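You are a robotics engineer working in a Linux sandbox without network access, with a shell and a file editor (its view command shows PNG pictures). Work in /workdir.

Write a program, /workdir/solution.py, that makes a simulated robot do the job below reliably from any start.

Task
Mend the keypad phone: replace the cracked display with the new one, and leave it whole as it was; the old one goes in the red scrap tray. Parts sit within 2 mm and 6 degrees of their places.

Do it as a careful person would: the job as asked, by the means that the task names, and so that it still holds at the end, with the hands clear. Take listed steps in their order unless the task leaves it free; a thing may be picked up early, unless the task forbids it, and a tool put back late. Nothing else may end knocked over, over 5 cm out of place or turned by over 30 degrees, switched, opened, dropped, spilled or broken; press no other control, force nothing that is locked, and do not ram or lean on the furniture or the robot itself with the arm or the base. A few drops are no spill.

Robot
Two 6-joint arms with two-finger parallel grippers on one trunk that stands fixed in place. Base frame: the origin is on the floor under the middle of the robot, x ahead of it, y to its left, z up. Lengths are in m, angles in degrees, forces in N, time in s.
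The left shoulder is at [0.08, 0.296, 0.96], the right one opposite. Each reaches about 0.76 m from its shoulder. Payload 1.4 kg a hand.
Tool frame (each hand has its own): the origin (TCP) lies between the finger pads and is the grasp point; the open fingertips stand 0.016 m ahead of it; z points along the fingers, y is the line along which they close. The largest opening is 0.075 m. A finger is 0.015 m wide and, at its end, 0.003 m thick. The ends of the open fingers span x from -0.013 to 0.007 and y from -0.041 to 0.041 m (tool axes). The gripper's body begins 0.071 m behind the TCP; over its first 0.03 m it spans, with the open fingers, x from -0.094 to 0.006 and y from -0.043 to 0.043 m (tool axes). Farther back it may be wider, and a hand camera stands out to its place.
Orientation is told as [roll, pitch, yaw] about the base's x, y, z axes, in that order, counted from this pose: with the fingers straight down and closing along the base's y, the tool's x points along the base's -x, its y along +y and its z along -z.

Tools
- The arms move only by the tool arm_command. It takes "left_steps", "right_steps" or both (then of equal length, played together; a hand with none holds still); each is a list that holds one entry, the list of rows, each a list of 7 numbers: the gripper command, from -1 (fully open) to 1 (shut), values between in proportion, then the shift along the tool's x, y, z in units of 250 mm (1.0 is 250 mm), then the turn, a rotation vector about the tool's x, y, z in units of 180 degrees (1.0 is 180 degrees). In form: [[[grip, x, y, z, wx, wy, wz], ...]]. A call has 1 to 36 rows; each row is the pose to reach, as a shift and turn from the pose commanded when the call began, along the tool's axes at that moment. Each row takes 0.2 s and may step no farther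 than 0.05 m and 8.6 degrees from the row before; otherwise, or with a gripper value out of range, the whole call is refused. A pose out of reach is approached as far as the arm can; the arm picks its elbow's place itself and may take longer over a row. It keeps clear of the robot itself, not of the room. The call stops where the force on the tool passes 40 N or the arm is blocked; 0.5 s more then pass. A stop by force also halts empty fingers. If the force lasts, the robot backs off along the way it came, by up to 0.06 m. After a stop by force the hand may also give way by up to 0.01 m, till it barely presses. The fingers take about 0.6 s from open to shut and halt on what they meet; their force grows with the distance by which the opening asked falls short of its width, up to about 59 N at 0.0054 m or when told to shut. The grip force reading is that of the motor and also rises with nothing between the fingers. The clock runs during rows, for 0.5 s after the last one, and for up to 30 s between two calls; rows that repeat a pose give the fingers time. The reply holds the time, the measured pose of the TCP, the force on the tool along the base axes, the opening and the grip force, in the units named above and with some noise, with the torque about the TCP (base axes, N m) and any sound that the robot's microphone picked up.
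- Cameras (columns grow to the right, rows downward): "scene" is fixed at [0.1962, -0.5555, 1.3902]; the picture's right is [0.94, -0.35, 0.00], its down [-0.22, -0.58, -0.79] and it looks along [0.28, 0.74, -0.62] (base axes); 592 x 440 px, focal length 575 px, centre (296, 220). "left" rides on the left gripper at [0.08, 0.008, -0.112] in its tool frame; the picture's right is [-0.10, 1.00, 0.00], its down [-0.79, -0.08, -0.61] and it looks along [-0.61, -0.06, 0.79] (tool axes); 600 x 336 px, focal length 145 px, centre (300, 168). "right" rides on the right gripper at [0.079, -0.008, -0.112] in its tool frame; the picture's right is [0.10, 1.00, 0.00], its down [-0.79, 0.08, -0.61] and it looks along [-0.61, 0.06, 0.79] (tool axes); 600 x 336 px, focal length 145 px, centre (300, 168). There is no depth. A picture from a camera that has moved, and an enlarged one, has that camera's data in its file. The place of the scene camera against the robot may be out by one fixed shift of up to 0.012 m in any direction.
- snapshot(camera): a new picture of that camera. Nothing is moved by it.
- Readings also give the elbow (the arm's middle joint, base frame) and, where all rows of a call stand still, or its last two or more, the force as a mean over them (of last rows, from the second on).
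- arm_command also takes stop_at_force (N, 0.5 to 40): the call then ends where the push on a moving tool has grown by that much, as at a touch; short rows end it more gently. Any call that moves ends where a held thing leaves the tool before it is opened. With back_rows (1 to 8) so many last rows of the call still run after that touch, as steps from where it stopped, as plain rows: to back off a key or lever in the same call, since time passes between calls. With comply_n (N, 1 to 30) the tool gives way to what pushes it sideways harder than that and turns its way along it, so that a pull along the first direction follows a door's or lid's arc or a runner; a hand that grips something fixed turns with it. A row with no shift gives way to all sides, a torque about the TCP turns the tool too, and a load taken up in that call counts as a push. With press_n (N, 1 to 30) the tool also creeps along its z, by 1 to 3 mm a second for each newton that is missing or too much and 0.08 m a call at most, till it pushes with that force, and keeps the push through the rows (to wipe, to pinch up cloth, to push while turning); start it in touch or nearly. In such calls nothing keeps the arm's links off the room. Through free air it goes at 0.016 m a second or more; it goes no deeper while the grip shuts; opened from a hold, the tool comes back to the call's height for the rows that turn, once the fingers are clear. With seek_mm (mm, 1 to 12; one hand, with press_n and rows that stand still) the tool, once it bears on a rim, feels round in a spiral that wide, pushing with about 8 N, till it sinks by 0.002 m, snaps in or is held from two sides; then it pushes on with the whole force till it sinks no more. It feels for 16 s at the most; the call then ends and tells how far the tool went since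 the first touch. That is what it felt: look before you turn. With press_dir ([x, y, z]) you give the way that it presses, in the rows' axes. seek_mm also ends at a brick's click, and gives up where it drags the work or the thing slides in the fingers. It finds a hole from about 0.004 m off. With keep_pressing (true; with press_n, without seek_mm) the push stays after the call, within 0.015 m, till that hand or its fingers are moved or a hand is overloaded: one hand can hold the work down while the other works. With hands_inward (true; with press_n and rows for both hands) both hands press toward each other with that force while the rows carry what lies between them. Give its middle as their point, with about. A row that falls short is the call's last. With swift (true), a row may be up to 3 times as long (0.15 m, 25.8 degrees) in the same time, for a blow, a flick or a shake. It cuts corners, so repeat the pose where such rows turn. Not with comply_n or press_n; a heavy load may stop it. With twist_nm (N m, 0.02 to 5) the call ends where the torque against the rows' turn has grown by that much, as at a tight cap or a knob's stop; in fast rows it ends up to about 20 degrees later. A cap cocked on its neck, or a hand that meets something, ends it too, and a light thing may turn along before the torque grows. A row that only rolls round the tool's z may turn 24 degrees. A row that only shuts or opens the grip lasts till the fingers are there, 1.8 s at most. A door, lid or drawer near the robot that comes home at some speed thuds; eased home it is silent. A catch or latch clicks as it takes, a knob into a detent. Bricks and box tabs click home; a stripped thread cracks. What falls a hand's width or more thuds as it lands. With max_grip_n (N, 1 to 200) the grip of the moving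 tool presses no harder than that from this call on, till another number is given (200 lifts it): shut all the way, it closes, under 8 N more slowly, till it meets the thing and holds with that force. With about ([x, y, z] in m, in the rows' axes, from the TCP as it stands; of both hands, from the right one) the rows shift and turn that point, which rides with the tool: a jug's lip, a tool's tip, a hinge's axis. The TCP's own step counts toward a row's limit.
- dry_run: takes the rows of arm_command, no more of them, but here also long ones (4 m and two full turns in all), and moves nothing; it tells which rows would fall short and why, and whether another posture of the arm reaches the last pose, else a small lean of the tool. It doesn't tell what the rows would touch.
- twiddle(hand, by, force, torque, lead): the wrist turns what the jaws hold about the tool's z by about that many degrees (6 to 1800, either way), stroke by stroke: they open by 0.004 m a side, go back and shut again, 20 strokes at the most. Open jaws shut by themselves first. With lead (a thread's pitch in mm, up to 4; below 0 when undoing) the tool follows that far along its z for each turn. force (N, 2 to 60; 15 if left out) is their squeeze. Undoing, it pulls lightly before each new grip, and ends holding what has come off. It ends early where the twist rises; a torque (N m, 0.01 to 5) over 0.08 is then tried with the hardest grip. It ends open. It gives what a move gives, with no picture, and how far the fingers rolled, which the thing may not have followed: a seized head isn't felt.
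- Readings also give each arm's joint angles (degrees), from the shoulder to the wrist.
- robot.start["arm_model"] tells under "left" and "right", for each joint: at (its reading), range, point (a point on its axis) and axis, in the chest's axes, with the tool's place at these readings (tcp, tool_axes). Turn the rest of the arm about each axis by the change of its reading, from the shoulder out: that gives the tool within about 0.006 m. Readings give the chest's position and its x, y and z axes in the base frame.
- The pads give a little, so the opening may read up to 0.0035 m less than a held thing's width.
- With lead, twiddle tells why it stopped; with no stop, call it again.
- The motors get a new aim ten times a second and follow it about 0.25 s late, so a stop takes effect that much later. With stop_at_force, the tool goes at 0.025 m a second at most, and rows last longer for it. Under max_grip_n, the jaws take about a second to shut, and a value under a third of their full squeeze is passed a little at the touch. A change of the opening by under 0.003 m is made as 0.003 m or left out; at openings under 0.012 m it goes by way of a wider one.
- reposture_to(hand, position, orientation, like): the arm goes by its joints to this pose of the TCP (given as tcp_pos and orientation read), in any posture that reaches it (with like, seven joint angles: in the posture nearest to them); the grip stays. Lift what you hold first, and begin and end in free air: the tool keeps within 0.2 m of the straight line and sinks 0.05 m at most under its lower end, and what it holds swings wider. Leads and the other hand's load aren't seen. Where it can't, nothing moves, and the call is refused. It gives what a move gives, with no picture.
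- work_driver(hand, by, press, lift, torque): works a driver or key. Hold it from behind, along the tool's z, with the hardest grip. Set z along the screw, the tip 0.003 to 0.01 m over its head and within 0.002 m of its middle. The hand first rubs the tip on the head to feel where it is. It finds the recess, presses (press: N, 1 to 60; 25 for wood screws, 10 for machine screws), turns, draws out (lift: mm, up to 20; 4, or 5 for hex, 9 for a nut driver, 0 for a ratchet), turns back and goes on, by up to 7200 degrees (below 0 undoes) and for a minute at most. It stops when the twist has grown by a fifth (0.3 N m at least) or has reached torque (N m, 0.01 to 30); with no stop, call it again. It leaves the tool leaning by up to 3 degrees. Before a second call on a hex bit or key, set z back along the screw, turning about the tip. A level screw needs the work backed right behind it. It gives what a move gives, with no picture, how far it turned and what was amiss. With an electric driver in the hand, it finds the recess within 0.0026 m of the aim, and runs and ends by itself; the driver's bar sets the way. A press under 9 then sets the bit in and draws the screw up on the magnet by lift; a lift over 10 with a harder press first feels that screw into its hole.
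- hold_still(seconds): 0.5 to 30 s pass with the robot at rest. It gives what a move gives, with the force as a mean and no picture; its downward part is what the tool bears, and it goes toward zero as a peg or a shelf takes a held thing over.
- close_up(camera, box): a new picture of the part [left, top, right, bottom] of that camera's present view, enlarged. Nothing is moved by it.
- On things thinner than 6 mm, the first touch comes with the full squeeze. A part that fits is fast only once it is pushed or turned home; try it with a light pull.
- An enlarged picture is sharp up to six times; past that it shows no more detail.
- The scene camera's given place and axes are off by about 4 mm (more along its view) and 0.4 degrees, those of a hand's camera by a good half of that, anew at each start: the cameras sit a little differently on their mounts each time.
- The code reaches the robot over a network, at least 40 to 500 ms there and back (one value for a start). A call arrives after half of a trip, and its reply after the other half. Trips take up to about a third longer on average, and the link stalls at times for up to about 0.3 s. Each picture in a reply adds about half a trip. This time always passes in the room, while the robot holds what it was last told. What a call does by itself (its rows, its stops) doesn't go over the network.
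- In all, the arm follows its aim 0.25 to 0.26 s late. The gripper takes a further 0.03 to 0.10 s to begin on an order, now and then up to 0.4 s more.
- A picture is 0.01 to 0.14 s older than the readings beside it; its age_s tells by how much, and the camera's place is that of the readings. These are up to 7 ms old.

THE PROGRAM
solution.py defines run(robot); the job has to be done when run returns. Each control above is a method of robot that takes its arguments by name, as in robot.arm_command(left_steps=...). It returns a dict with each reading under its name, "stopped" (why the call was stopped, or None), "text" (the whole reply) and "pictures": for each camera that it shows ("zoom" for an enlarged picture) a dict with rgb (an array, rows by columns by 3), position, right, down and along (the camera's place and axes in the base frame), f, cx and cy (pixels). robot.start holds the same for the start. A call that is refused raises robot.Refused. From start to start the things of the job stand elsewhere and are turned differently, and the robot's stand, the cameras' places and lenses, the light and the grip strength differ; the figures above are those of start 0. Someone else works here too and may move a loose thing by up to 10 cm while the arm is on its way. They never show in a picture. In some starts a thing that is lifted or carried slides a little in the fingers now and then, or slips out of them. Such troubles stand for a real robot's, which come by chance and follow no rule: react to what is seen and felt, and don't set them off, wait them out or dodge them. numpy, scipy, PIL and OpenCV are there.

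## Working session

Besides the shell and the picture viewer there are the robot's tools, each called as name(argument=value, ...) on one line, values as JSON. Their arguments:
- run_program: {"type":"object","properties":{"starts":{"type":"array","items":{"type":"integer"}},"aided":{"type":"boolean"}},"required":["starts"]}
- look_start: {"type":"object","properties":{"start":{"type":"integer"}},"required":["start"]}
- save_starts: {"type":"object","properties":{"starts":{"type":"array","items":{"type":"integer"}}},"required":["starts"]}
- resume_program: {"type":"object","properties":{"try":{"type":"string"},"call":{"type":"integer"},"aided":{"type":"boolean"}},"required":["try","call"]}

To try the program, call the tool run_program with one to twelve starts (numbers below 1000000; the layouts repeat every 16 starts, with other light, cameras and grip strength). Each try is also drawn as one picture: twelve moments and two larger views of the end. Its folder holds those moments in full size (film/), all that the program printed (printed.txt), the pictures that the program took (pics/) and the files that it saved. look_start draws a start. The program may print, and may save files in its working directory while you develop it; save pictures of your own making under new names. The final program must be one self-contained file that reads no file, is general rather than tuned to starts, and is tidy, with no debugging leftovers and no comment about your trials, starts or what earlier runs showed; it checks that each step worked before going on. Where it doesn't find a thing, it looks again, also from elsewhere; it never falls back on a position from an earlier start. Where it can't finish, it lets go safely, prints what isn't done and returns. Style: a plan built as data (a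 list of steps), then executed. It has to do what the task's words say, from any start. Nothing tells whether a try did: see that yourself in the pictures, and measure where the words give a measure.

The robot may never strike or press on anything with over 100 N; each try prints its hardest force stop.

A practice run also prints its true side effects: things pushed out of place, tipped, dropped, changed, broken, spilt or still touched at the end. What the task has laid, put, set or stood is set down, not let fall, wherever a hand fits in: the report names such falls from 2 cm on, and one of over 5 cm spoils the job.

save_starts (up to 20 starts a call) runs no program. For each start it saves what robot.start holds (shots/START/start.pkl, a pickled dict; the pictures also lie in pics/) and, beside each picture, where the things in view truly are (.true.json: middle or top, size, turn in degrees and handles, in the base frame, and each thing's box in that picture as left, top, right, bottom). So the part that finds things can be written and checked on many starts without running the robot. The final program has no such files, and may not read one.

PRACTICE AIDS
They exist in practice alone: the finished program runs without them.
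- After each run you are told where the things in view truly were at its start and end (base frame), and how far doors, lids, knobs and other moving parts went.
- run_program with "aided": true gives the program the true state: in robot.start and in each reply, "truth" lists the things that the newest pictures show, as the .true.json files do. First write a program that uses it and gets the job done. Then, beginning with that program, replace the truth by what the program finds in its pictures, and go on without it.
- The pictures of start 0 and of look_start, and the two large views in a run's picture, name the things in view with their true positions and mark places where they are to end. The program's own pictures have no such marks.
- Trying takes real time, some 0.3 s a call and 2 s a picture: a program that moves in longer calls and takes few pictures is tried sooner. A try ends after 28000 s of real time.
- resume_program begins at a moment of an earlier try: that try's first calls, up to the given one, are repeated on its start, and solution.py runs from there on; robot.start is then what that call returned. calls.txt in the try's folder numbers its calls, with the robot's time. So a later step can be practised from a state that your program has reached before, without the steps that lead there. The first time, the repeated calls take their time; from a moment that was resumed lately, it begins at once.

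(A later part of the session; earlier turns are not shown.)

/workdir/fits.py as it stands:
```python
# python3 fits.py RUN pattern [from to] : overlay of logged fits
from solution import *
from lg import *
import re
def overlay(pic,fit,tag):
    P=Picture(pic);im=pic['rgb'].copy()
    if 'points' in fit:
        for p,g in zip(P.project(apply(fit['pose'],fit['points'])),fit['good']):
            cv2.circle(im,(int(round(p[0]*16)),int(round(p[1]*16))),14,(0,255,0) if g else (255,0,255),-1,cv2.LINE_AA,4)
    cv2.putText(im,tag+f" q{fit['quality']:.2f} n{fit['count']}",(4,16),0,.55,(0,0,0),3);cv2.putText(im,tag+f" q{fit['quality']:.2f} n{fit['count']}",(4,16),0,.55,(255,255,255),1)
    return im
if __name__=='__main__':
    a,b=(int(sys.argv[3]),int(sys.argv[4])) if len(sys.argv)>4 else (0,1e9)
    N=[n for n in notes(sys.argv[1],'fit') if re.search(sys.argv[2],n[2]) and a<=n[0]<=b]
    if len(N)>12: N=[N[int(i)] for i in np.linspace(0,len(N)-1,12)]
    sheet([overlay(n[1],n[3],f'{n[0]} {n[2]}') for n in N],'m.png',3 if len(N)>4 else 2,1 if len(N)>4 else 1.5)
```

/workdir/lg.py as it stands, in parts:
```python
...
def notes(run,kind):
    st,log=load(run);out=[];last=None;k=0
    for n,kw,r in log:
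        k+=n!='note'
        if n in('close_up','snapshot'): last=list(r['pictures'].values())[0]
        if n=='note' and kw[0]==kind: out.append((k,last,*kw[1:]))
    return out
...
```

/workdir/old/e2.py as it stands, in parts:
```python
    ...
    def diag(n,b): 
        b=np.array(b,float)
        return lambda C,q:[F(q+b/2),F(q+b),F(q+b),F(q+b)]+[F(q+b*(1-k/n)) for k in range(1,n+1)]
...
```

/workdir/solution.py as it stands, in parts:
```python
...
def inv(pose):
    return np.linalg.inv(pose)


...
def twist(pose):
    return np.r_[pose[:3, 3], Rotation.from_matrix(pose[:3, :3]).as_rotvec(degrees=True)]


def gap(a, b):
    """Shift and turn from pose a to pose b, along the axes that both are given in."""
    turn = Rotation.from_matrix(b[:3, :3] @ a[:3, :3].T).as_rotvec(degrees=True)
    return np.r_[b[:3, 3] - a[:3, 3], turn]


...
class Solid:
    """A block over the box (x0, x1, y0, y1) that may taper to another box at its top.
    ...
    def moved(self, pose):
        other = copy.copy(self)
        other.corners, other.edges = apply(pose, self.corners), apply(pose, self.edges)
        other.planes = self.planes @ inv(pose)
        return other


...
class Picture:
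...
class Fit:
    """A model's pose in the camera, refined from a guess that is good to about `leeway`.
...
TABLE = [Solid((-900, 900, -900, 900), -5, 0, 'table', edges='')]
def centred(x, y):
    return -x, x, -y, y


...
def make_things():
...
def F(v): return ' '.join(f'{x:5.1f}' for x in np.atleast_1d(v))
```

View /workdir/runs/027_start2/film.png

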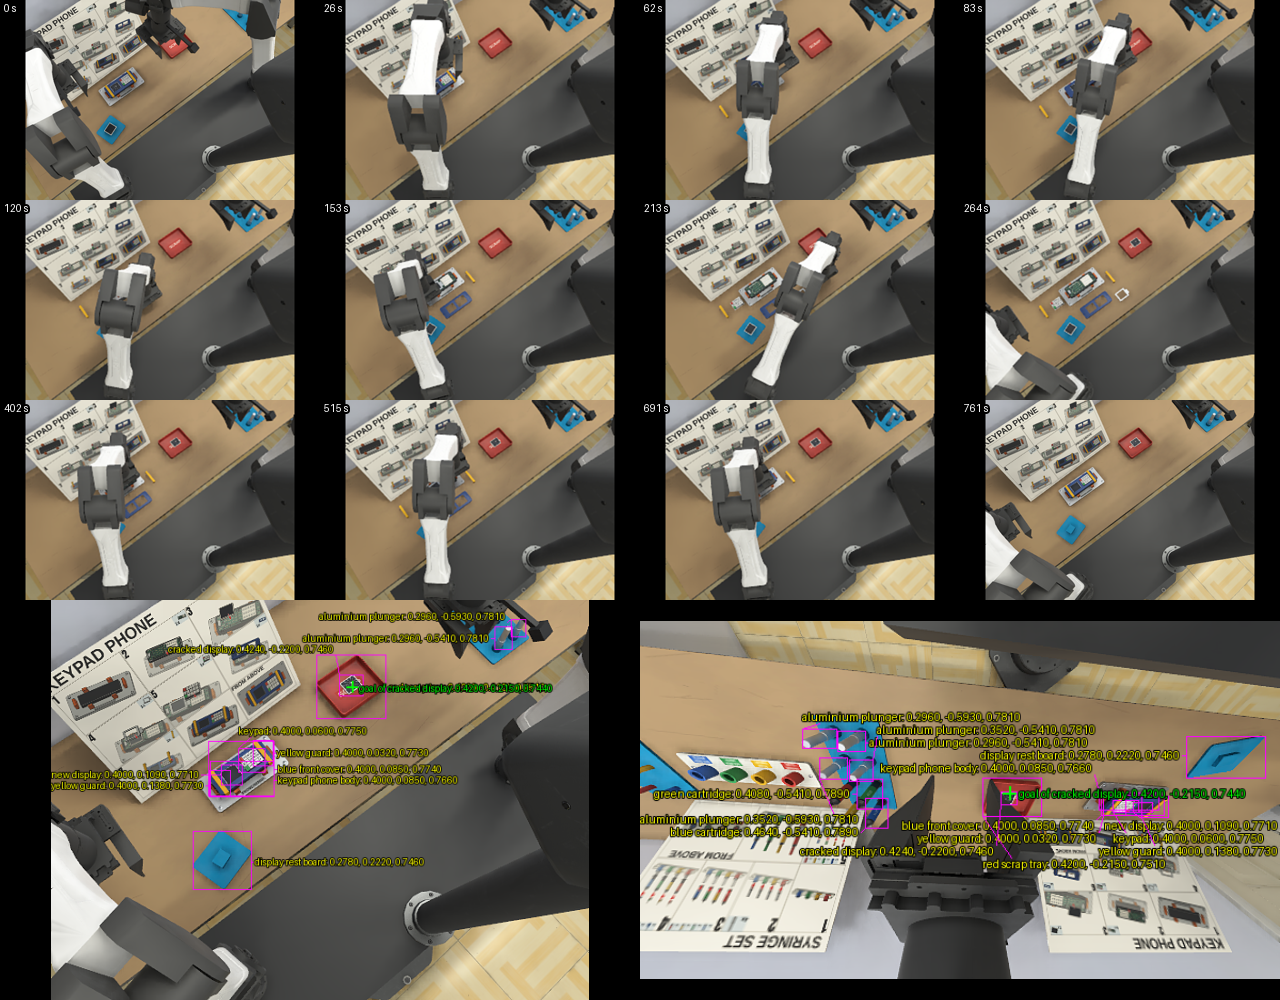

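```bash
cd /workdir && python3 lg.py 027_start2 80 100 | cut -c1-190; cat > sends.py <<'E'
from lg import *
a,b=int(sys.argv[2]),int(sys.argv[3])
for k,_,side,q0,a0,q1,a1,n,opt,w,f in notes(sys.argv[1],'send'):
    if a<=k<=b: print(k,n,'q',np.round(q1).astype(int),'dq',q1-q0,'lag',a1-q1,f)
E
python3 sends.py 027_start2 402 445
```

```text
81 arm_ l 4 | [0.3588, -0.0471, 0.8112] [1.7, -4.7, -91.4] [1.0, -1.2, -1.2] 0.0749  
82 arm_ l 7 | [0.4005, 0.0753, 0.8365] [2.0, -2.3, -91.4] [-0.4, -0.4, -0.7] 0.0699  
84 arm_ l 6 | [0.3988, 0.0724, 0.8035] [1.9, -2.2, -91.7] [0.0, 0.5, 2.2] 0.0699  
86 arm_ l 8 | [0.3985, 0.0724, 0.7898] [1.9, -2.2, -91.7] [0.6, -0.1, 1.3] 0.0699  
87 arm_ l 1 | [0.3988, 0.073, 0.7907] [1.8, -2.3, -91.6] [1.3, -0.4, -0.5] 0.0699  
89 arm_ l 3 | [0.3982, 0.0736, 0.7875] [1.8, -2.0, -91.5] [-1.0, 0.1, 1.1] 0.0699  
90 arm_ l 1 | [0.3986, 0.0735, 0.7883] [1.8, -2.1, -91.4] [2.4, -2.6, -1.3] 0.0699  
92 arm_ l 7 max_grip_n=30 | [0.3986, 0.0732, 0.7883] [1.9, -2.0, -91.5] [-2.0, 0.9, -0.2] 0.0513 pop 
93 arm_ l 2 | [0.3987, 0.0737, 0.7913] [1.7, -1.9, -91.5] [0.7, 0.3, -0.6] 0.0513  
94 arm_ l 2 | [0.3982, 0.0741, 0.7918] [1.6, -1.8, -91.5] [0.0, -0.1, -1.0] 0.0513  
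95 arm_ l 2 | [0.3972, 0.0747, 0.7943] [1.1, -1.5, -91.5] [-0.1, 0.0, -1.2] 0.0513  
96 arm_ l 3 | [0.3973, 0.075, 0.8103] [1.0, -1.4, -91.5] [0.2, -0.3, -1.5] 0.0513  
99 arm_ l 7 | [0.2969, 0.071, 0.81] [1.4, -2.4, -91.5] [2.9, -1.7, -0.9] 0.0513  
403 9 q [ 14  27 113  37  90 -78] dq [-25.36 -15.64  27.21 -12.39  -1.22 -25.66] lag [-0.17 -1.4  -0.    0.38  0.03 -0.25] [ 1.1 -1.5  0.3]
405 5 q [ 13  32 116  30  90 -78] dq [-0.23  4.88  2.71 -7.67  0.17 -0.12] lag [-0.11  0.32 -0.48  1.12  0.61 -0.25] [-1.8  0.1  2.1]
407 6 q [ 14  34 116  27  90 -78] dq [ 0.34  2.15  0.01 -2.3  -0.05 -0.13] lag [ 0.27  0.49 -0.49  0.72  0.67 -0.12] [-0.6  0.5  3.3]
408 1 q [ 13  34 116  27  90 -78] dq [-0.26 -0.02 -0.02  0.   -0.09  0.02] lag [ 0.26  0.02 -0.21 -0.    0.09 -0.02] [-1.7  0.4  2.7]
410 3 q [ 14  34 116  28  90 -78] dq [ 0.24 -0.12 -0.02  0.08  0.1   0.12] lag [ 0.41 -1.   -0.81  1.2   0.69  0.37] [ 0.7  0.  -0.8]
411 1 q [ 14  34 116  27  90 -78] dq [ 0.02  0.11  0.02 -0.11 -0.01  0.01] lag [-0.02 -0.11 -0.24  0.11  0.01 -0.01] [-0.8  0.5  1.3]
413 3 q [ 14  34 116  28  90 -78] dq [ 0.07 -0.11  0.03  0.12  0.11 -0.02] lag [ 0.33 -1.06 -0.84  1.24  0.64  0.35] [ 0.1  0.3 -1. ]
414 1 q [ 13  34 116  27  90 -78] dq [-0.21  0.08  0.01 -0.2  -0.19  0.  ] lag [ 0.21 -0.08 -0.23  0.2   0.19 -0.  ] [ 2.  -0.9  2.3]
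416 3 q [ 14  34 116  28  90 -78] dq [ 0.24 -0.11 -0.05  0.22  0.18  0.01] lag [ 0.3  -1.   -0.84  1.29  0.69 -0.01] [ 0.2  0.7 -1.3]
417 1 q [ 14  34 116  27  90 -78] dq [-0.02  0.13  0.03 -0.22 -0.09  0.1 ] lag [ 0.02 -0.13 -0.26  0.22  0.09 -0.1 ] [0.2 0.  2.9]
419 3 q [ 14  34 116  27  90 -78] dq [ 0.01 -0.17  0.    0.13  0.1  -0.15] lag [ 0.33 -0.94 -0.92  1.45  0.73  0.05] [ 2.6 -1.3 -0.8]
420 1 q [ 14  34 116  27  90 -78] dq [ 0.    0.18 -0.01 -0.19 -0.08  0.05] lag [-0.   -0.18 -0.21  0.19  0.08 -0.05] [0.7 1.  2.5]
422 3 q [ 14  34 116  27  90 -78] dq [ 0.   -0.12 -0.07  0.13  0.05  0.05] lag [ 0.35 -0.94 -0.91  1.59  0.82  0.23] [ 0.6  0.  -1.5]
423 1 q [ 13  34 116  27  90 -78] dq [-0.29  0.08  0.06 -0.26 -0.2  -0.03] lag [ 0.29 -0.08 -0.29  0.26  0.2   0.03] [-0.6  0.7  3.5]
425 3 q [ 14  34 116  28  90 -78] dq [ 0.37 -0.05 -0.12  0.4   0.34 -0.03] lag [ 0.31 -0.93 -0.86  1.51  0.73  0.07] [-0.4  0.2 -1.5]
426 1 q [ 14  34 116  27  90 -78] dq [-0.07  0.01  0.12 -0.5  -0.15  0.08] lag [ 0.07 -0.01 -0.35  0.5   0.15 -0.08] [0.2 0.7 3.7]
428 3 q [ 14  34 116  28  90 -78] dq [ 0.18  0.34 -0.45  0.66  0.34 -0.07] lag [ 0.3   0.65 -0.7   1.46  0.59 -0.01] [0.  0.6 1. ]
429 1 q [ 14  34 116  28  90 -78] dq [-0.14  0.01 -0.02 -0.12 -0.18  0.03] lag [ 0.14 -0.01 -0.2   0.12  0.18 -0.03] [-0.6 -0.5  2.3]
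431 3 q [ 14  34 116  28  90 -78] dq [ 0.16 -0.15 -0.01  0.17  0.08 -0.13] lag [ 0.34 -0.79 -0.86  1.51  0.72  0.09] [ 3.2 -0.2 -1.9]
432 1 q [ 14  34 116  28  90 -78] dq [-0.28  0.14 -0.02 -0.18 -0.15  0.01] lag [ 0.28 -0.14 -0.2   0.18  0.15 -0.01] [-0.7 -0.3  2.1]
434 3 q [ 14  34 115  28  90 -78] dq [ 0.23 -0.1  -0.    0.03  0.29  0.25] lag [ 0.42 -0.92 -0.82  1.71  0.65  0.2 ] [-0.6 -0.4 -0.2]
435 1 q [ 14  34 116  27  90 -78] dq [-0.1   0.06  0.07 -0.26 -0.15  0.  ] lag [ 0.1  -0.06 -0.3   0.26  0.15 -0.  ] [2.3 0.5 1.9]
437 3 q [ 14  34 116  28  90 -78] dq [ 0.26 -0.12 -0.06  0.54  0.19 -0.47] lag [ 0.26 -0.8  -0.88  1.49  0.68 -0.  ] [ 3.   0.  -1.8]
438 1 q [ 14  34 116  27  90 -78] dq [-0.01  0.18  0.03 -0.55 -0.11 -0.  ] lag [ 0.01 -0.18 -0.26  0.55  0.11  0.  ] [0.  0.4 3.8]
440 4 q [ 14  34 115  28  90 -78] dq [ 0.03 -0.12 -0.07  0.37  0.21  0.16] lag [ 0.29 -0.84 -0.88  1.73  0.65  0.49] [ 0.3 -0.4 -1.5]
441 1 q [ 14  34 116  27  90 -78] dq [-0.03  0.04  0.09 -0.41 -0.09 -0.06] lag [ 0.03 -0.04 -0.31  0.41  0.09  0.06] [1.1 0.4 3.3]
443 7 q [ 14  34 116  27  90 -78] dq [-0.1   0.03  0.03  0.05 -0.12  0.1 ] lag [ 0.13 -0.07 -0.34  0.36  0.21 -0.04] [0.9 0.1 1.7]
444 2 q [ 14  34 116  27  90 -78] dq [ 0.11 -0.11 -0.01  0.18  0.04  0.  ] lag [ 0.02 -0.9  -0.55  1.34  0.16 -0.05] [ 0.5  0.4 -1. ]
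445 2 q [ 14  33 116  28  90 -78] dq [-0.13 -0.33 -0.01  0.42  0.   -0.01] lag [ 0.14 -1.33 -0.76  1.9   0.16 -0.03] [ 3.1 -1.1 -2.7]
```

```bash
cd /workdir && python3 fits.py 027_start2 'seated|held cover|held keypad' 0 1000; ls -la --time-style=full-iso runs/027_start2/ runs/027_start2/pics | head -20
```

```text
runs/027_start2/:
total 116824
drwxr-xr-x  4 agent agent      4096 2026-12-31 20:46:41.030659633 +0000 .
drwxr-xr-x 41 agent agent      4096 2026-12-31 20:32:46.834624448 +0000 ..
-rw-r--r--  1 agent agent     11883 1970-01-01 00:00:00.000000000 +0000 calls.txt
drwxr-xr-x  2 agent agent      4096 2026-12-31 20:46:40.882659627 +0000 film
-rw-r--r--  1 agent agent   1489995 1970-01-01 00:00:00.000000000 +0000 film.png
-rw-r--r--  1 agent agent 118016240 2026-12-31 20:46:19.214658713 +0000 log.pkl
drwxr-xr-x  2 agent agent     16384 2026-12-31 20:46:15.556728360 +0000 pics
-rw-r--r--  1 agent agent      9747 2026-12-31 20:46:15.846658571 +0000 printed.txt
-rw-r--r--  1 agent agent     57701 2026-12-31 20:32:46.840615731 +0000 solution.py

runs/027_start2/pics:
total 49080
drwxr-xr-x 2 agent agent  16384 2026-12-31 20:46:15.556728360 +0000 .
drwxr-xr-x 4 agent agent   4096 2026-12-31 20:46:41.030659633 +0000 ..
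-rw-r--r-- 1 agent agent    198 1970-01-01 00:00:00.000000000 +0000 000_left.json
-rw-r--r-- 1 agent agent 281555 1970-01-01 00:00:00.000000000 +0000 000_left.png
-rw-r--r-- 1 agent agent    200 1970-01-01 00:00:00.000000000 +0000 000_right.json
-rw-r--r-- 1 agent agent 261603 1970-01-01 00:00:00.000000000 +0000 000_right.png
```

```bash
cd /workdir && df -h . | tail -1; python3 sends.py 027_start2 22 160 | cut -c1-170 | awk 'NR<=75'
```

```text
/dev/vda        252G  2.6G   79G   4% /
23 14 q [ 32  34  95  49  89 -59] dq [ -6.9    9.31  20.29 -29.68  -0.13 -58.97] lag [-0.28  0.77  0.35 -0.49 -0.11 -0.3 ] [-0.1 -0.7  1.8]
25 5 q [ 32  37  98  43  90 -59] dq [ 0.41  2.96  3.06 -5.43  0.3  -0.02] lag [-0.02  0.66  0.61 -0.77  0.2  -0.28] [0.3 1.5 0.9]
27 8 q [ 32  38  99  41  90 -59] dq [-0.01  1.64  1.03 -2.62 -0.   -0.  ] lag [-0.01  0.53  0.63 -0.77  0.21 -0.28] [ 0.3 -0.1  1.1]
28 1 q [ 32  38  99  41  90 -59] dq [-0.08 -0.09 -0.01  0.07 -0.15  0.01] lag [ 0.08  0.09 -0.22 -0.07  0.15 -0.01] [ 1.3  0.3 -0.1]
30 7 q [ 32  38  99  41  90 -59] dq [ 0.05  0.01 -0.07  0.1  -0.    0.08] lag [ 0.03  0.08 -0.15 -0.17  0.15 -0.09] [0.5 0.1 0. ]
31 2 q [ 32  38  99  41  89 -59] dq [ 0.01 -0.07 -0.02  0.17 -0.03  0.  ] lag [ 0.02 -0.57 -0.5   0.74  0.18 -0.09] [-0.6 -1.4 -0.4]
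32 2 q [ 32  38  99  41  89 -59] dq [-0.07 -0.06 -0.03  0.19 -0.02 -0.03] lag [ 0.09 -1.08 -0.81  1.46  0.21 -0.06] [ 1.  -0.6 -4.6]
33 2 q [ 32  38  99  41  89 -59] dq [ 0.06  0.02 -0.08  0.17  0.01  0.03] lag [ 0.03 -1.66 -1.08  2.2   0.19 -0.08] [-1.3  1.9 -7.4]
34 2 q [ 32  36  98  44  89 -59] dq [-0.05 -1.56 -0.73  2.21  0.01 -0.07] lag [ 0.08 -0.65 -0.73  0.91  0.18 -0.01] [-0.4  0.4 -2.1]
35 3 q [ 32  35  97  46  90 -59] dq [ 0.05 -1.03 -1.    2.1   0.1   0.02] lag [ 0.03 -1.17 -0.42  0.27  0.08 -0.03] [-0.4  0.6 -2.1]
38 3 q [ 32  35  97  46  90 -59] dq [ 0.03 -0.07 -0.3   0.32  0.    0.06] lag [-0.   -1.11 -0.48  0.4   0.08 -0.1 ] [-0.7  0.2 -2.6]
39 7 q [ 13  25 113  40  88 -78] dq [-19.57 -10.08  15.56  -6.33  -1.31 -19.4 ] lag [-0.16 -0.92  0.54 -0.71 -0.34  0.05] [ 2.  -1.4 -0.4]
41 8 q [ 12  31 115  31  88 -78] dq [-0.34  5.38  2.82 -8.35 -0.58 -0.1 ] lag [-0.26  0.79  0.36 -0.47 -0.46 -0.24] [ 0.6 -0.9  3.2]
42 8 q [ 13  33 116  28  88 -78] dq [ 0.07  2.32  0.59 -2.75  0.05  0.08] lag [-0.34  0.65  0.35 -0.49 -0.51 -0.32] [-0.2 -0.3  0.6]
43 2 q [ 13  33 116  28  88 -78] dq [ 0.02  0.07  0.07 -0.18 -0.03  0.01] lag [-0.35  1.23  0.41 -1.08 -0.48 -0.32] [-0.3 -0.1  5.9]
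44 1 q [ 13  33 116  29  88 -78] dq [ 0.12 -0.11 -0.05  0.21  0.07  0.01] lag [-0.12  0.11 -0.17 -0.21 -0.07 -0.01] [-1.9 -0.4  0.3]
45 4 q [ 13  33 116  28  88 -78] dq [ 0.03  0.   -0.03 -0.2   0.01  0.02] lag [-0.15  0.11 -0.15 -0.01 -0.08 -0.03] [-0.7 -0.4 -0.1]
46 7 q [ 13  29 115  33  88 -78] dq [-0.1  -3.79 -1.2   4.8   0.02 -0.1 ] lag [-0.05 -0.9  -0.55  0.62 -0.09  0.07] [ 0.  -0.2 -1. ]
48 3 q [ 13  26 113  38  88 -78] dq [-0.01 -3.31 -1.52  4.44 -0.01  0.  ] lag [-0.04 -0.78 -0.59  0.51 -0.08  0.07] [ 2.6  0.  -2.9]
49 11 q [ 44  47  72  58  90 -48] dq [ 31.17  21.01 -40.87  20.55   1.72  30.95] lag [ 0.22  0.69 -0.47  0.64  0.52  0.1 ] [ 0.6 -1.3  0.9]
51 5 q [ 44  49  75  53  90 -48] dq [-0.16  2.34  2.4  -4.96  0.07 -0.02] lag [-0.28  0.87  0.52 -0.58  0.45 -0.32] [-0.1 -1.   1.9]
53 8 q [ 44  50  76  51  90 -48] dq [-0.02  1.14  1.44 -2.42  0.01 -0.02] lag [-0.39  0.97  0.18 -0.34  0.44 -0.3 ] [0.7 0.5 1.7]
54 1 q [ 44  50  76  51  90 -48] dq [ 0.17 -0.04 -0.09 -0.04 -0.09 -0.01] lag [-0.17  0.04 -0.13  0.04  0.09  0.01] [ 2.  -3.1 -1.1]
56 3 q [ 44  51  76  51  90 -48] dq [-0.14  0.21  0.29 -0.11  0.17  0.02] lag [-0.25  0.7   0.02 -0.19  0.37 -0.29] [-3.4  3.1  0.3]
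57 1 q [ 44  51  76  51  90 -48] dq [ 0.18 -0.03 -0.06  0.11 -0.07  0.05] lag [-0.18  0.03 -0.17 -0.11  0.07 -0.05] [-2.8  3.   0.2]
59 3 q [ 44  50  76  51  90 -48] dq [-0.2  -0.13  0.01 -0.15  0.19 -0.05] lag [-0.22 -0.88  0.18 -0.15  0.23 -0.29] [ 2.6 -1.6 -0.7]
60 1 q [ 44  50  76  50  90 -48] dq [ 0.06  0.    0.1  -0.1   0.02  0.03] lag [-0.06 -0.   -0.32  0.1  -0.02 -0.03] [ 1.6 -2.5  0.7]
62 3 q [ 44  50  76  51  90 -48] dq [-0.12 -0.01 -0.42  0.29 -0.13 -0.05] lag [-0.32 -0.99 -0.22  0.08 -0.3  -0.25] [ 1.1 -1.6 -0.5]
63 1 q [ 44  50  76  51  90 -48] dq [ 0.22  0.11 -0.04  0.09  0.04  0.  ] lag [-0.22 -0.11 -0.19 -0.09 -0.04 -0.  ] [-3.6  2.9  0.3]
65 7 q [ 44  50  76  51  90 -48] dq [-0.12 -0.05  0.06 -0.03 -0.12 -0.  ] lag [-0.1  -0.05 -0.24 -0.06  0.09  0.  ] [ 0.3 -0.1  0.5]
66 2 q [ 44  50  76  51  90 -48] dq [-0.09 -0.03 -0.01  0.25  0.01 -0.  ] lag [-0.   -0.58 -0.68  0.69  0.08  0.  ] [-4.1  3.5 -1.7]
67 2 q [ 44  50  76  51  90 -48] dq [ 0.09 -0.04 -0.02  0.09  0.   -0.01] lag [-0.09 -0.98 -1.06  1.44  0.07  0.01] [-0.1  0.5 -4.1]
68 2 q [ 44  50  75  52  90 -48] dq [-0.05 -0.42 -0.78  1.33 -0.   -0.03] lag [-0.03 -0.99 -0.7   0.96  0.07  0.04] [-0.6  0.  -0.9]
69 3 q [ 44  49  74  55  90 -48] dq [ 0.07 -1.39 -1.61  2.85  0.08  0.04] lag [-0.1  -1.17 -0.46  0.54 -0.01  0.  ] [ 2.3 -1.8 -1.8]
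72 5 q [ 52  51  68  56  88 -39] dq [ 8.7   2.79 -5.81  1.02 -1.25  8.5 ] lag [ 0.29  1.18 -1.32  0.75 -0.35  0.37] [-2.3  2.9  0.7]
74 6 q [ 52  55  71  50  88 -39] dq [-0.12  3.24  2.85 -6.26 -0.1   0.2 ] lag [-0.13  0.86  0.52 -0.79 -0.58  0.17] [-1.  -0.1  0.3]
75 8 q [ 52  56  71  48  88 -39] dq [-0.12  1.53  0.36 -1.78 -0.11 -0.21] lag [-0.2   0.78  0.82 -1.11 -0.47 -0.21] [ 1.  -4.1  3.4]
76 2 q [ 52  56  71  48  88 -39] dq [ 0.03  0.04  0.03 -0.05  0.06  0.01] lag [-0.22  1.17  0.94 -1.65 -0.53 -0.23] [ 1.6 -2.9  5.5]
77 1 q [ 52  56  71  49  88 -39] dq [ 0.06 -0.05 -0.11  0.28  0.1   0.03] lag [-0.06  0.05 -0.11 -0.28 -0.1  -0.03] [-1.7  2.4 -0.3]
78 4 q [ 52  56  71  48  88 -39] dq [ 0.04 -0.04  0.1  -0.39  0.01  0.02] lag [-0.1   0.09 -0.22  0.11 -0.1  -0.05] [0.2 0.4 0. ]
79 7 q [ 52  54  69  52  88 -39] dq [-0.09 -2.04 -1.79  3.91 -0.02 -0.05] lag [-0.01 -1.35 -0.23  0.3  -0.09 -0.  ] [ 1.3 -1.3 -1.4]
81 4 q [ 52  52  67  56  88 -39] dq [-0.05 -1.83 -2.12  3.98 -0.07 -0.07] lag [ 0.04 -1.17 -0.4   0.28 -0.02  0.07] [ 1.  -1.2 -1.2]
82 7 q [ 38  38  86  53  89 -53] dq [-14.02 -13.73  18.73  -3.26   1.07 -14.05] lag [-0.15 -0.92  0.29 -0.44  0.64  0.07] [-0.4 -0.4 -0.7]
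84 6 q [ 39  42  89  47  89 -53] dq [ 0.47  3.13  2.75 -5.76  0.01  0.13] lag [ 0.25  0.99  0.19 -0.31  0.66  0.48] [0.  0.5 2.2]
86 8 q [ 39  43  90  45  89 -53] dq [ 0.02  1.37  1.05 -2.44  0.01  0.07] lag [ 0.23  1.09  0.1  -0.23  0.66  0.43] [ 0.6 -0.1  1.3]
87 1 q [ 38  43  90  45  89 -53] dq [-0.14 -0.09 -0.09  0.23 -0.13 -0.07] lag [ 0.14  0.09 -0.13 -0.23  0.13  0.07] [ 1.3 -0.4 -0.5]
89 3 q [ 39  43  90  44  89 -53] dq [ 0.06  0.38  0.18 -0.37  0.22  0.18] lag [ 0.08  0.77  0.02 -0.15  0.54  0.29] [-1.   0.1  1.1]
90 1 q [ 38  43  90  44  89 -53] dq [-0.06 -0.11 -0.02  0.02 -0.08  0.02] lag [ 0.06  0.11 -0.2  -0.02  0.08 -0.02] [ 2.4 -2.6 -1.3]
92 7 q [ 39  43  90  44  90 -53] dq [ 0.08  0.04 -0.05  0.01  0.12 -0.01] lag [-0.03  0.07 -0.15 -0.03 -0.04 -0.01] [-2.   0.9 -0.2]
93 2 q [ 38  43  89  45  90 -53] dq [-0.07 -0.18 -0.44  0.85 -0.02 -0.04] lag [ 0.04 -0.39 -0.1   0.15 -0.02  0.03] [ 0.7  0.3 -0.6]
94 2 q [ 38  43  89  46  90 -53] dq [ 0.   -0.04 -0.05  0.25  0.   -0.04] lag [ 0.04 -0.87 -0.4   0.77 -0.02  0.07] [ 0.  -0.1 -1. ]
95 2 q [ 39  43  89  47  89 -53] dq [ 0.01 -0.01 -0.58  1.15 -0.02  0.04] lag [ 0.03 -1.36 -0.19  0.5   0.    0.03] [-0.1  0.  -1.2]
96 3 q [ 38  41  87  50  90 -53] dq [-0.03 -1.51 -1.35  3.    0.01 -0.07] lag [ 0.07 -1.25 -0.5   0.37 -0.01  0.1 ] [ 0.2 -0.3 -1.5]
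99 7 q [ 49  27 111  39  89 -43] dq [ 10.43 -14.14  23.67 -10.6   -0.09  10.48] lag [ 0.18 -1.09  0.67 -0.81 -0.28  0.09] [ 2.9 -1.7 -0.9]
101 8 q [ 49  33 114  30  89 -43] dq [-0.11  5.61  2.98 -8.73 -0.09 -0.04] lag [-0.17  0.65  0.23 -0.34 -0.36 -0.33] [-0.3 -0.6  0.4]
102 7 q [ 49  34 114  29  89 -43] dq [-0.11  1.5   0.2  -1.73 -0.11 -0.06] lag [-0.22  1.34  0.51 -1.29 -0.25 -0.26] [-1.7  0.5  4.5]
103 2 q [ 49  34 114  29  89 -43] dq [ 0.01  0.06  0.02 -0.07 -0.    0.01] lag [-0.24  1.92  0.6  -1.97 -0.24 -0.27] [-1.7  0.5  7.8]
104 1 q [ 49  34 114  29  89 -43] dq [ 0.08 -0.15 -0.08  0.34  0.11  0.03] lag [-0.08  0.15 -0.15 -0.34 -0.11 -0.03] [-0.6  0.2 -1.1]
105 4 q [ 49  34 114  29  89 -42] dq [ 0.22 -0.02  0.03 -0.07 -0.04  0.11] lag [-0.3   0.17 -0.17 -0.27 -0.08 -0.14] [-0.1 -0.5  0.8]
106 7 q [ 49  31 113  34  89 -43] dq [-0.33 -3.48 -1.49  4.9  -0.08 -0.11] lag [ 0.03 -1.18 -0.21  0.14  0.   -0.03] [-0.1 -0.3 -1.7]
108 4 q [ 49  27 111  39  89 -43] dq [ 0.06 -3.36 -1.92  5.22  0.03 -0.02] lag [-0.03 -1.12 -0.35  0.29 -0.03 -0.01] [ 0.5 -0.1 -2.4]
109 8 q [ 41  42  80  56  90 -50] dq [ -7.54  14.43 -30.99  16.69   0.4   -7.38] lag [-0.36  0.79 -0.7   0.57  0.41 -0.46] [-4.4  3.4 -0.3]
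111 6 q [ 41  45  82  50  90 -50] dq [-0.12  2.62  2.88 -5.23  0.07 -0.02] lag [-0.37  1.08  0.17 -0.33  0.38 -0.53] [-0.5 -0.5  1.1]
113 8 q [ 41  46  83  48  90 -50] dq [ 0.    1.5   0.82 -2.3  -0.    0.  ] lag [-0.37  0.92  0.3  -0.48  0.39 -0.5 ] [-0.3 -0.7  0.9]
114 1 q [ 41  46  83  48  90 -50] dq [ 0.05 -0.07  0.01  0.05 -0.12 -0.02] lag [-0.05  0.07 -0.23 -0.05  0.12  0.02] [ 1.9 -2.4  0.1]
116 7 q [ 41  46  83  48  90 -50] dq [ 0.03  0.03  0.04 -0.31  0.1   0.02] lag [-0.08  0.04 -0.27  0.26  0.02  0.  ] [ 1.  -0.3 -0.9]
117 2 q [ 41  46  83  48  90 -50] dq [-0.   -0.06 -0.04  0.24  0.   -0.01] lag [-0.07 -0.49 -0.66  1.04  0.02  0.01] [ 0.5 -0.6 -0.3]
118 2 q [ 41  46  83  49  90 -50] dq [ 0.05 -0.04 -0.25  0.95  0.    0.02] lag [-0.12 -0.93 -0.8   0.95  0.02 -0.01] [-0.3  0.  -0.8]
119 2 q [ 41  46  83  50  90 -50] dq [-0.07 -0.38 -0.26  0.96 -0.03 -0.09] lag [-0.05 -1.01 -0.94  0.86  0.05  0.08] [-0.6 -0.3 -0.4]
120 3 q [ 41  44  81  53  90 -50] dq [ 0.02 -1.2  -1.52  2.69  0.01  0.01] lag [-0.08 -1.25 -0.33  0.35  0.03  0.07] [ 0.1 -0.3 -2.4]
121 3 q [ 41  44  82  52  90 -50] dq [-0.18 -0.4   0.34 -0.96  0.2  -0.03] lag [-0.23 -1.03  0.39 -0.43  0.22 -0.37] [ 2.7 -3.4 -0.8]
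124 8 q [ 24  30 106  43  92 -67] dq [-16.69 -14.15  24.08  -8.79   1.67 -16.78] lag [-0.3  -0.86  0.54 -0.66  0.61 -0.31] [ 2.4 -2.7 -0.4]
126 8 q [ 24  35 109  35  91 -67] dq [-0.2   5.36  2.91 -7.82 -0.16 -0.19] lag [-0.32  0.56  0.3  -0.63 -0.32 -0.33] [0.6 0.6 1.7]
127 7 q [ 24  37 109  33  91 -67] dq [-0.04  2.07  0.27 -2.5  -0.08 -0.02] lag [-0.28  0.52  0.57 -0.71 -0.23 -0.31] [-0.2 -0.4  1.7]
128 2 q [ 24  37 109  32  91 -67] dq [-0.01  0.08  0.01 -0.12  0.01  0.05] lag [-0.27  1.05  0.67 -1.31 -0.24 -0.36] [ 0.3 -0.8  4.9]
```

View /workdir/m.png

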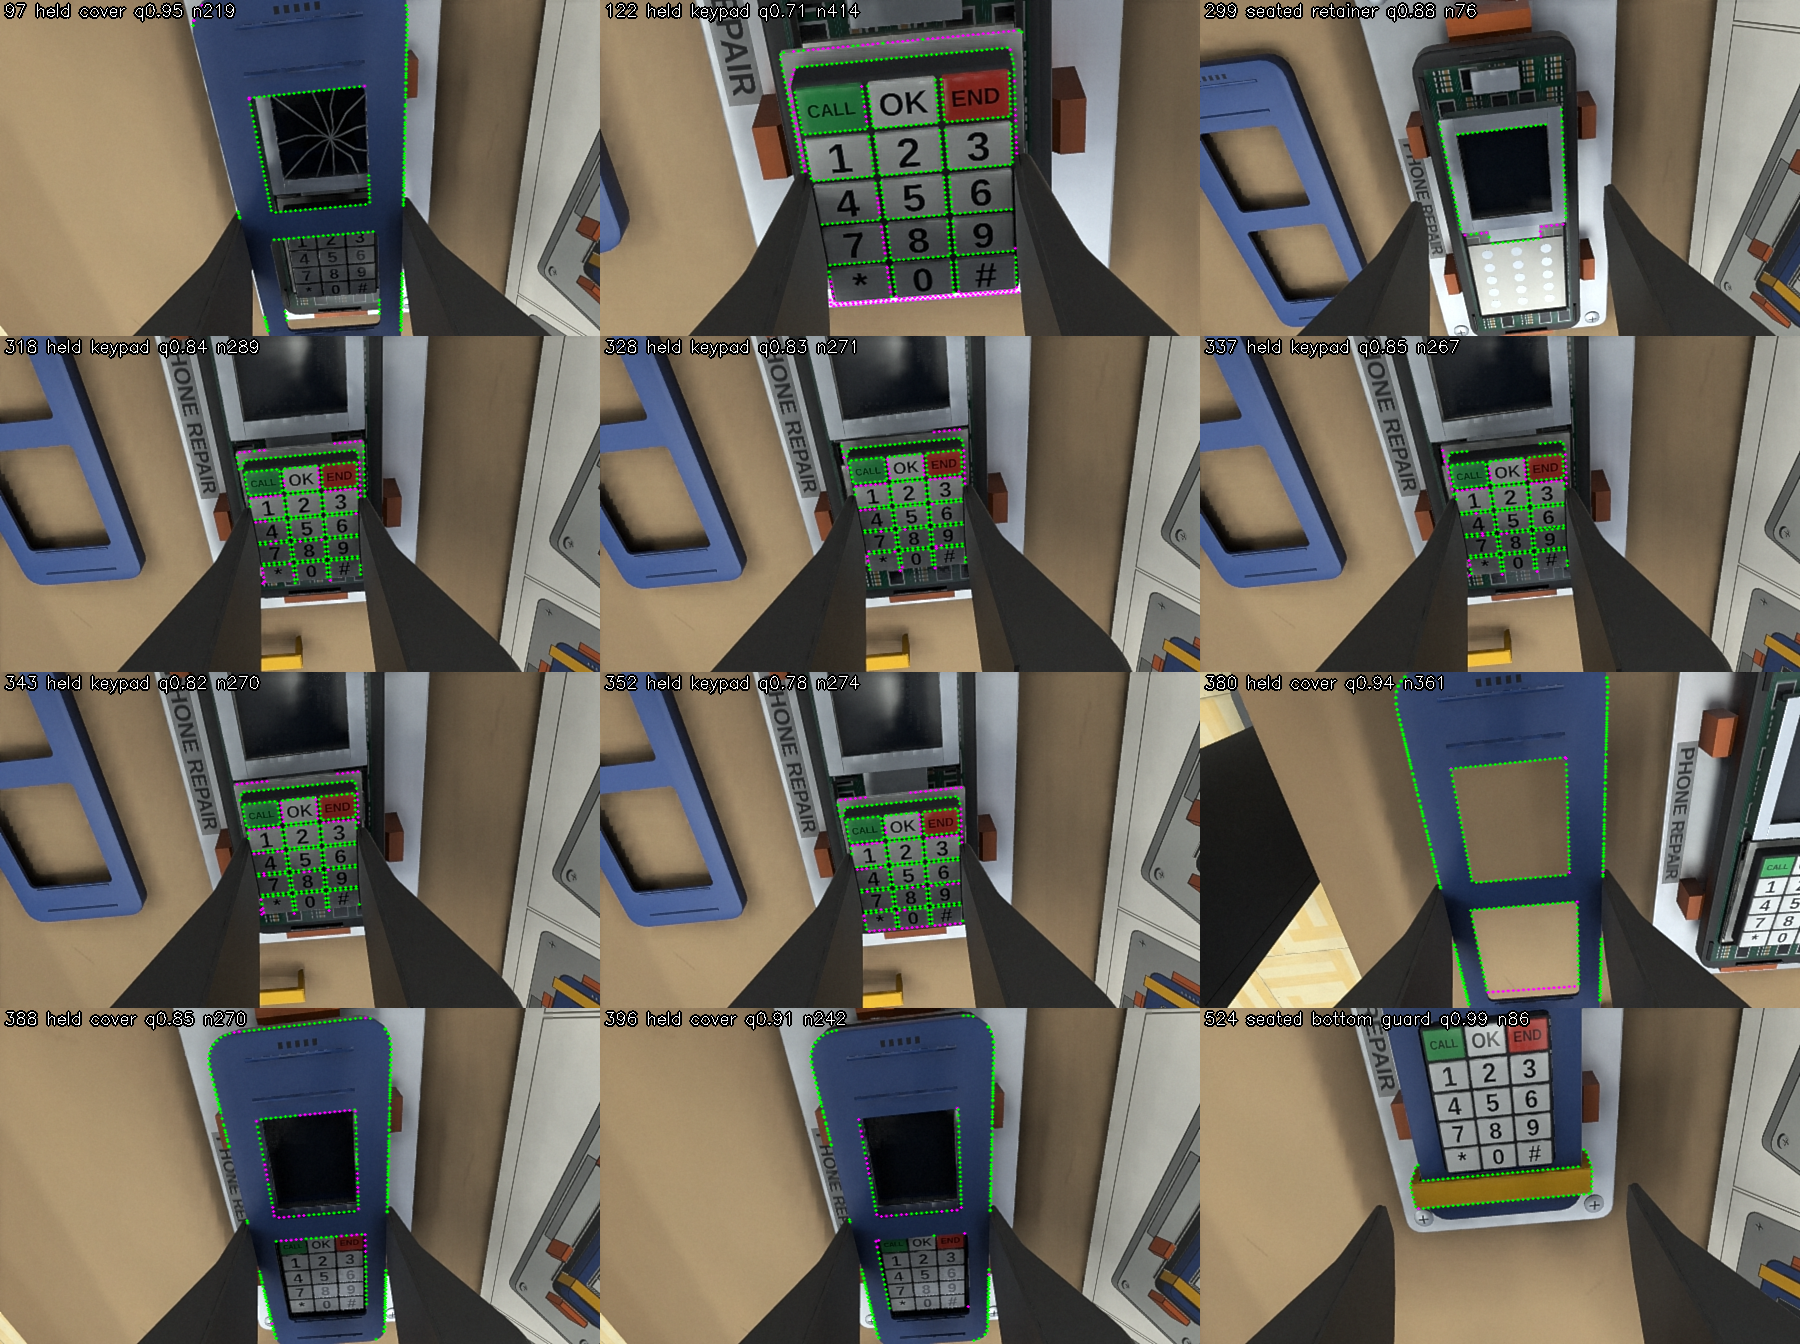

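```bash
cd /workdir && cat > t4.py <<'E'
from solution import *
from lg import *
T=make_things()
order=['top guard','bottom guard','cover','keypad','retainer','cracked display']
for run in sys.argv[1:]:
  marks={}
  for l in open(glob.glob('runs/'+run)[0]+'/printed.txt'):
    w=l.split()
    if w and w[0] in('take_off','scrap','put_on'): marks[(w[0],' '.join(w[1:-3]))]=int(w[-3])
  ks=list(marks.values())
  H=[n[0] for n in notes(run,'fit') if n[2].startswith('held')]
  J=[n for n in notes(run,'fit') if n[2]=='jig']
  for i,name in enumerate(order):
    end=min(h for h in H if h>ks[i])
    for n in J:
      if ks[i]<n[0]<end:
        view=n[3]['pose'];P=Picture(n[1]);t=T[name]
        others=[(TABLE,view)]+[(T[o].solids,view@T[o].seat) for o in ['jig','body']+order[i+1:]]
        f=Fit(P,t.solids,view@t.seat,others,(2,2,2,2,2,2))
        print(name,n[0],F(gap(t.seat,inv(view)@f.pose)),round(f.quality,2),f.count,'cam',F(inv(view)[:3,3]),'sd',F(np.sqrt(np.diag(np.linalg.inv(f.certainty)))*10),'jig',F(np.sqrt(np.diag(np.linalg.inv(n[3]['certainty'])))*10))
E
python3 t4.py 027_start2; cat > t5.py <<'E'
from lg import *
D=[]
for run in sys.argv[1:]:
  for k,_,side,q0,a0,q1,a1,n,opt,w,f in notes(run,'send'):
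    if k<230 and n>=3 and not opt and abs(f[2])<3.3: D.append(np.r_[q1-q0,a1-q1])
D=np.array(D)
for j in range(6):
  s=''
  for lo,hi in((-99,-8),(-8,-1),(-1,-.15),(.15,1),(1,8),(8,99)):
    m=(D[:,j]>lo)&(D[:,j]<=hi)
    s+=f'  {D[m,6+j].mean():5.2f}~{D[m,6+j].std():.2f}({m.sum():2d})' if m.any() else ' '*16
  print(j,s)
E
python3 t5.py 027_start2
```

```text
top guard 24  -0.3   0.0   0.4  -0.1   0.1  -0.2 0.82 60 cam -127.8  10.7 199.7 sd   5.7   2.9   9.8  15.9  18.1   8.5 jig   2.4   1.0   4.5   4.7   4.9   1.1
top guard 26  -0.3   0.0   0.3  -0.2   0.5  -0.0 1.0 86 cam -129.1   8.8 169.2 sd   5.2   2.4   7.2  14.4  15.8   8.9 jig   2.1   0.9   3.4   3.6   3.8   1.0
top guard 29  -0.3   0.0   0.3  -0.2   0.6  -0.0 0.99 91 cam -129.2   8.4 155.0 sd   4.8   2.0   6.0  13.5  14.2   9.1 jig   2.0   0.8   3.1   3.2   3.4   0.9
bottom guard 50  -0.2   0.0   0.4  -0.1   0.1  -0.1 0.82 63 cam -22.4   6.5 198.3 sd   5.7   2.9   9.2  16.1  18.7   8.8 jig   2.4   1.4   4.7   4.6   4.2   1.7
bottom guard 52  -0.3   0.1   0.5  -0.2   0.7  -0.0 0.97 83 cam -21.3   7.6 170.4 sd   5.1   2.3   6.8  14.9  16.3   8.9 jig   2.0   1.4   3.8   3.7   3.3   1.6
bottom guard 55  -0.3   0.0   0.4  -0.2   0.9  -0.1 0.99 93 cam -22.0   7.1 156.0 sd   4.9   2.0   5.6  14.0  15.5   9.5 jig   1.9   1.3   3.3   3.3   3.0   1.7
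bottom guard 58  -0.3   0.0   0.4  -0.2   1.0  -0.1 0.99 93 cam -22.5   6.7 154.4 sd   4.9   2.0   5.4  13.9  15.2   9.6 jig   1.9   1.4   3.3   3.2   3.0   1.8
bottom guard 61  -0.3   0.0   0.5  -0.1   1.0  -0.0 0.99 92 cam -22.7   6.7 154.6 sd   4.9   2.0   5.4  13.9  15.4   9.6 jig   1.9   1.4   3.2   3.3   2.9   1.8
bottom guard 64  -0.3   0.0   0.4  -0.1   1.0  -0.0 0.99 93 cam -22.2   7.5 155.9 sd   4.9   2.0   5.6  14.0  15.3   9.5 jig   1.9   1.4   3.3   3.2   3.0   1.7
cover 83  -1.6   0.1   1.3   0.1  -0.3   0.1 0.98 310 cam -78.7   8.0 202.6 sd   1.2   0.9   3.0  11.3   3.1   1.0 jig   2.2   0.9   3.7   5.0   3.3   1.1
cover 85  -0.1   0.0   1.0   0.0   0.2   0.0 0.99 288 cam -75.6   8.0 170.9 sd   1.0   0.8   2.4  10.0   2.6   1.1 jig   3.7   0.8   2.9   4.4   2.9   1.1
cover 88   0.1   0.0   0.9   0.0   0.2   0.0 0.98 300 cam -75.2   7.5 157.9 sd   1.0   0.7   2.1  10.0   2.7   0.9 jig   2.7   0.8   2.6   4.1   2.5   1.1
cover 91   0.1   0.0   0.9   0.0   0.2   0.0 0.97 294 cam -75.3   7.3 155.4 sd   0.9   0.7   2.0  10.0   2.6   0.9 jig   3.0   0.8   2.6   4.1   2.5   1.1
keypad 110  -0.1  -0.4  -0.1  -0.8  -0.6  -0.0 0.86 254 cam -48.8   5.9 205.2 sd   4.5   1.5   8.7   8.8   9.6   3.3 jig   2.3   0.8   3.1   2.1   3.1   1.0
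keypad 112  -0.3  -0.3   0.2  -0.5  -0.5  -0.0 0.82 328 cam -50.2   5.8 174.9 sd   4.1   1.2   6.2   6.8   7.4   2.7 jig   2.2   0.7   2.2   1.8   2.7   1.0
keypad 115  -0.2  -0.3   0.2  -0.2  -0.4   0.1 0.84 319 cam -49.9   6.1 160.4 sd   4.0   1.3   5.5   7.4   6.8   2.9 jig   2.3   0.6   1.9   1.6   2.5   1.0
retainer 135  -0.5   0.0   1.1  -0.1   0.1  -0.0 0.8 69 cam -99.9   7.3 200.1 sd   5.7   2.4  11.1  16.6  13.1   5.9 jig   1.7   0.8   2.6   2.3   1.8   0.8
retainer 137  -0.7   0.1   1.2  -0.3   0.2  -0.0 0.94 76 cam -99.9   7.0 172.1 sd   4.7   1.6   7.4  12.8   9.3   4.3 jig   1.6   0.8   2.0   2.1   1.8   0.7
retainer 140  -0.8   0.1   1.2  -0.3   0.3  -0.1 0.98 84 cam -99.6   7.5 157.8 sd   4.3   1.4   6.3  11.2   7.9   4.1 jig   1.6   0.8   1.8   2.0   1.7   0.8
cracked display 161   0.1   0.0  -0.2  -0.1   0.0   0.0 0.89 72 cam -98.1   9.3 204.9 sd   5.3   1.9  11.1  16.0  11.6   6.3 jig   1.7   1.0   2.6   2.4   1.9   0.9
cracked display 163   0.1   0.0  -0.1  -0.2   0.0  -0.0 0.97 90 cam -99.4   7.0 172.3 sd   5.0   1.5   8.5  12.8   8.4   5.5 jig   1.7   0.9   2.0   2.1   1.9   0.8
cracked display 166   0.1  -0.0  -0.0  -0.1  -0.0  -0.0 0.98 96 cam -99.8   6.8 158.7 sd   4.8   1.3   7.4  11.5   7.3   5.2 jig   1.6   0.9   1.8   2.0   1.8   0.8
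cracked display 169   0.1  -0.0  -0.1  -0.1   0.0  -0.0 0.97 96 cam -99.8   6.8 157.3 sd   4.9   1.3   7.4  11.4   7.2   5.2 jig   1.6   0.9   1.8   2.0   1.8   0.8
0   -0.28~0.11(10)  -0.36~0.06( 3)  -0.18~0.11(11)   0.10~0.19( 7)   0.25~0.07( 2)   0.19~0.10(11)
1   -0.80~0.22(12)  -1.11~0.16(22)  -1.03~0.00( 1)   0.73~0.09( 4)   0.85~0.20(30)   0.90~0.23(10)
2   -0.82~0.34(10)  -0.42~0.23(23)  -0.49~0.22( 4)   0.27~0.18(10)   0.29~0.23(20)   0.44~0.13(13)
3   -0.35~0.47(10)  -0.47~0.19(29)  -0.18~0.23( 7)   0.21~0.14( 3)   0.38~0.17(26)   0.55~0.36( 9)
4                   -0.46~0.15( 4)  -0.27~0.22(13)   0.22~0.23(11)   0.59~0.05( 3)                
5   -0.24~0.17(10)  -0.25~0.17( 3)  -0.22~0.20( 6)   0.21~0.14( 5)                   0.26~0.17(10)
```

```bash
cd /workdir && python3 fits.py 027_start2 'jig' 83 91; cat > t6.py <<'E'
from solution import *
from lg import *
T=make_things();t=T['keypad']
for n in [n for n in notes('027_start2','fit') if n[2]=='held keypad'][:6]:
    P=Picture(n[1]);s=''
    for sy in(1,.99,.98,.97,.96):
        sol=[x.moved(np.diag([1,sy,1,1])) for x in t.solids]
        f=Fit(P,sol,n[4],[([Solid(centred(5000, 5000), 1000, 1001, 'unknown', edges='')], np.eye(4))],(2,2,2,2,2,2))
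        print(n[0],sy,F(twist(inv(n[4])@f.pose)),round(f.quality,2),f.count)
E
python3 t6.py | head -20
```

```text
122 1   0.9  -0.2  -1.8   0.2  -1.6  -0.0 0.71 393
122 0.99   0.7  -0.2  -1.5   0.1  -1.4  -0.0 0.79 435
122 0.98   0.5  -0.1  -1.2  -0.1  -1.1  -0.2 0.8 439
122 0.97  -0.3  -0.1  -0.1  -0.1  -0.3  -0.2 0.74 409
122 0.96  -1.3   0.0   1.3   0.0   0.8  -0.1 0.77 426
123 1   0.1  -0.0   0.0   0.2  -0.7   0.1 0.84 156
123 0.99  -0.0  -0.0   0.3   0.1  -0.7   0.0 0.84 152
123 0.98  -0.2   0.0   0.6  -0.1  -0.6  -0.0 0.84 151
123 0.97  -0.2   0.0   0.8  -0.1  -0.6   0.0 0.85 150
123 0.96  -0.2   0.0   0.7  -0.2  -0.7  -0.1 0.85 147
125 1   0.2  -0.0  -0.5  -0.0   0.3  -0.0 0.78 428
125 0.99  -0.2   0.0   0.2  -0.0   0.8  -0.0 0.81 444
125 0.98  -0.4   0.0   0.4  -0.3   1.0  -0.2 0.82 448
125 0.97  -0.7   0.1   0.9  -0.2   1.4  -0.1 0.82 449
125 0.96  -1.8   0.2   2.5  -0.3   2.5  -0.2 0.77 425
312 1   1.4  -0.2  -2.1  -0.3  -1.4  -0.1 0.75 409
312 0.99   1.1  -0.2  -1.8  -0.2  -1.1  -0.0 0.81 443
312 0.98   0.8  -0.2  -1.4  -0.5  -0.8  -0.2 0.84 455
312 0.97  -0.0  -0.0  -0.3  -0.3  -0.0  -0.1 0.76 412
312 0.96  -1.1   0.0   1.2  -0.2   1.0  -0.1 0.78 424
```

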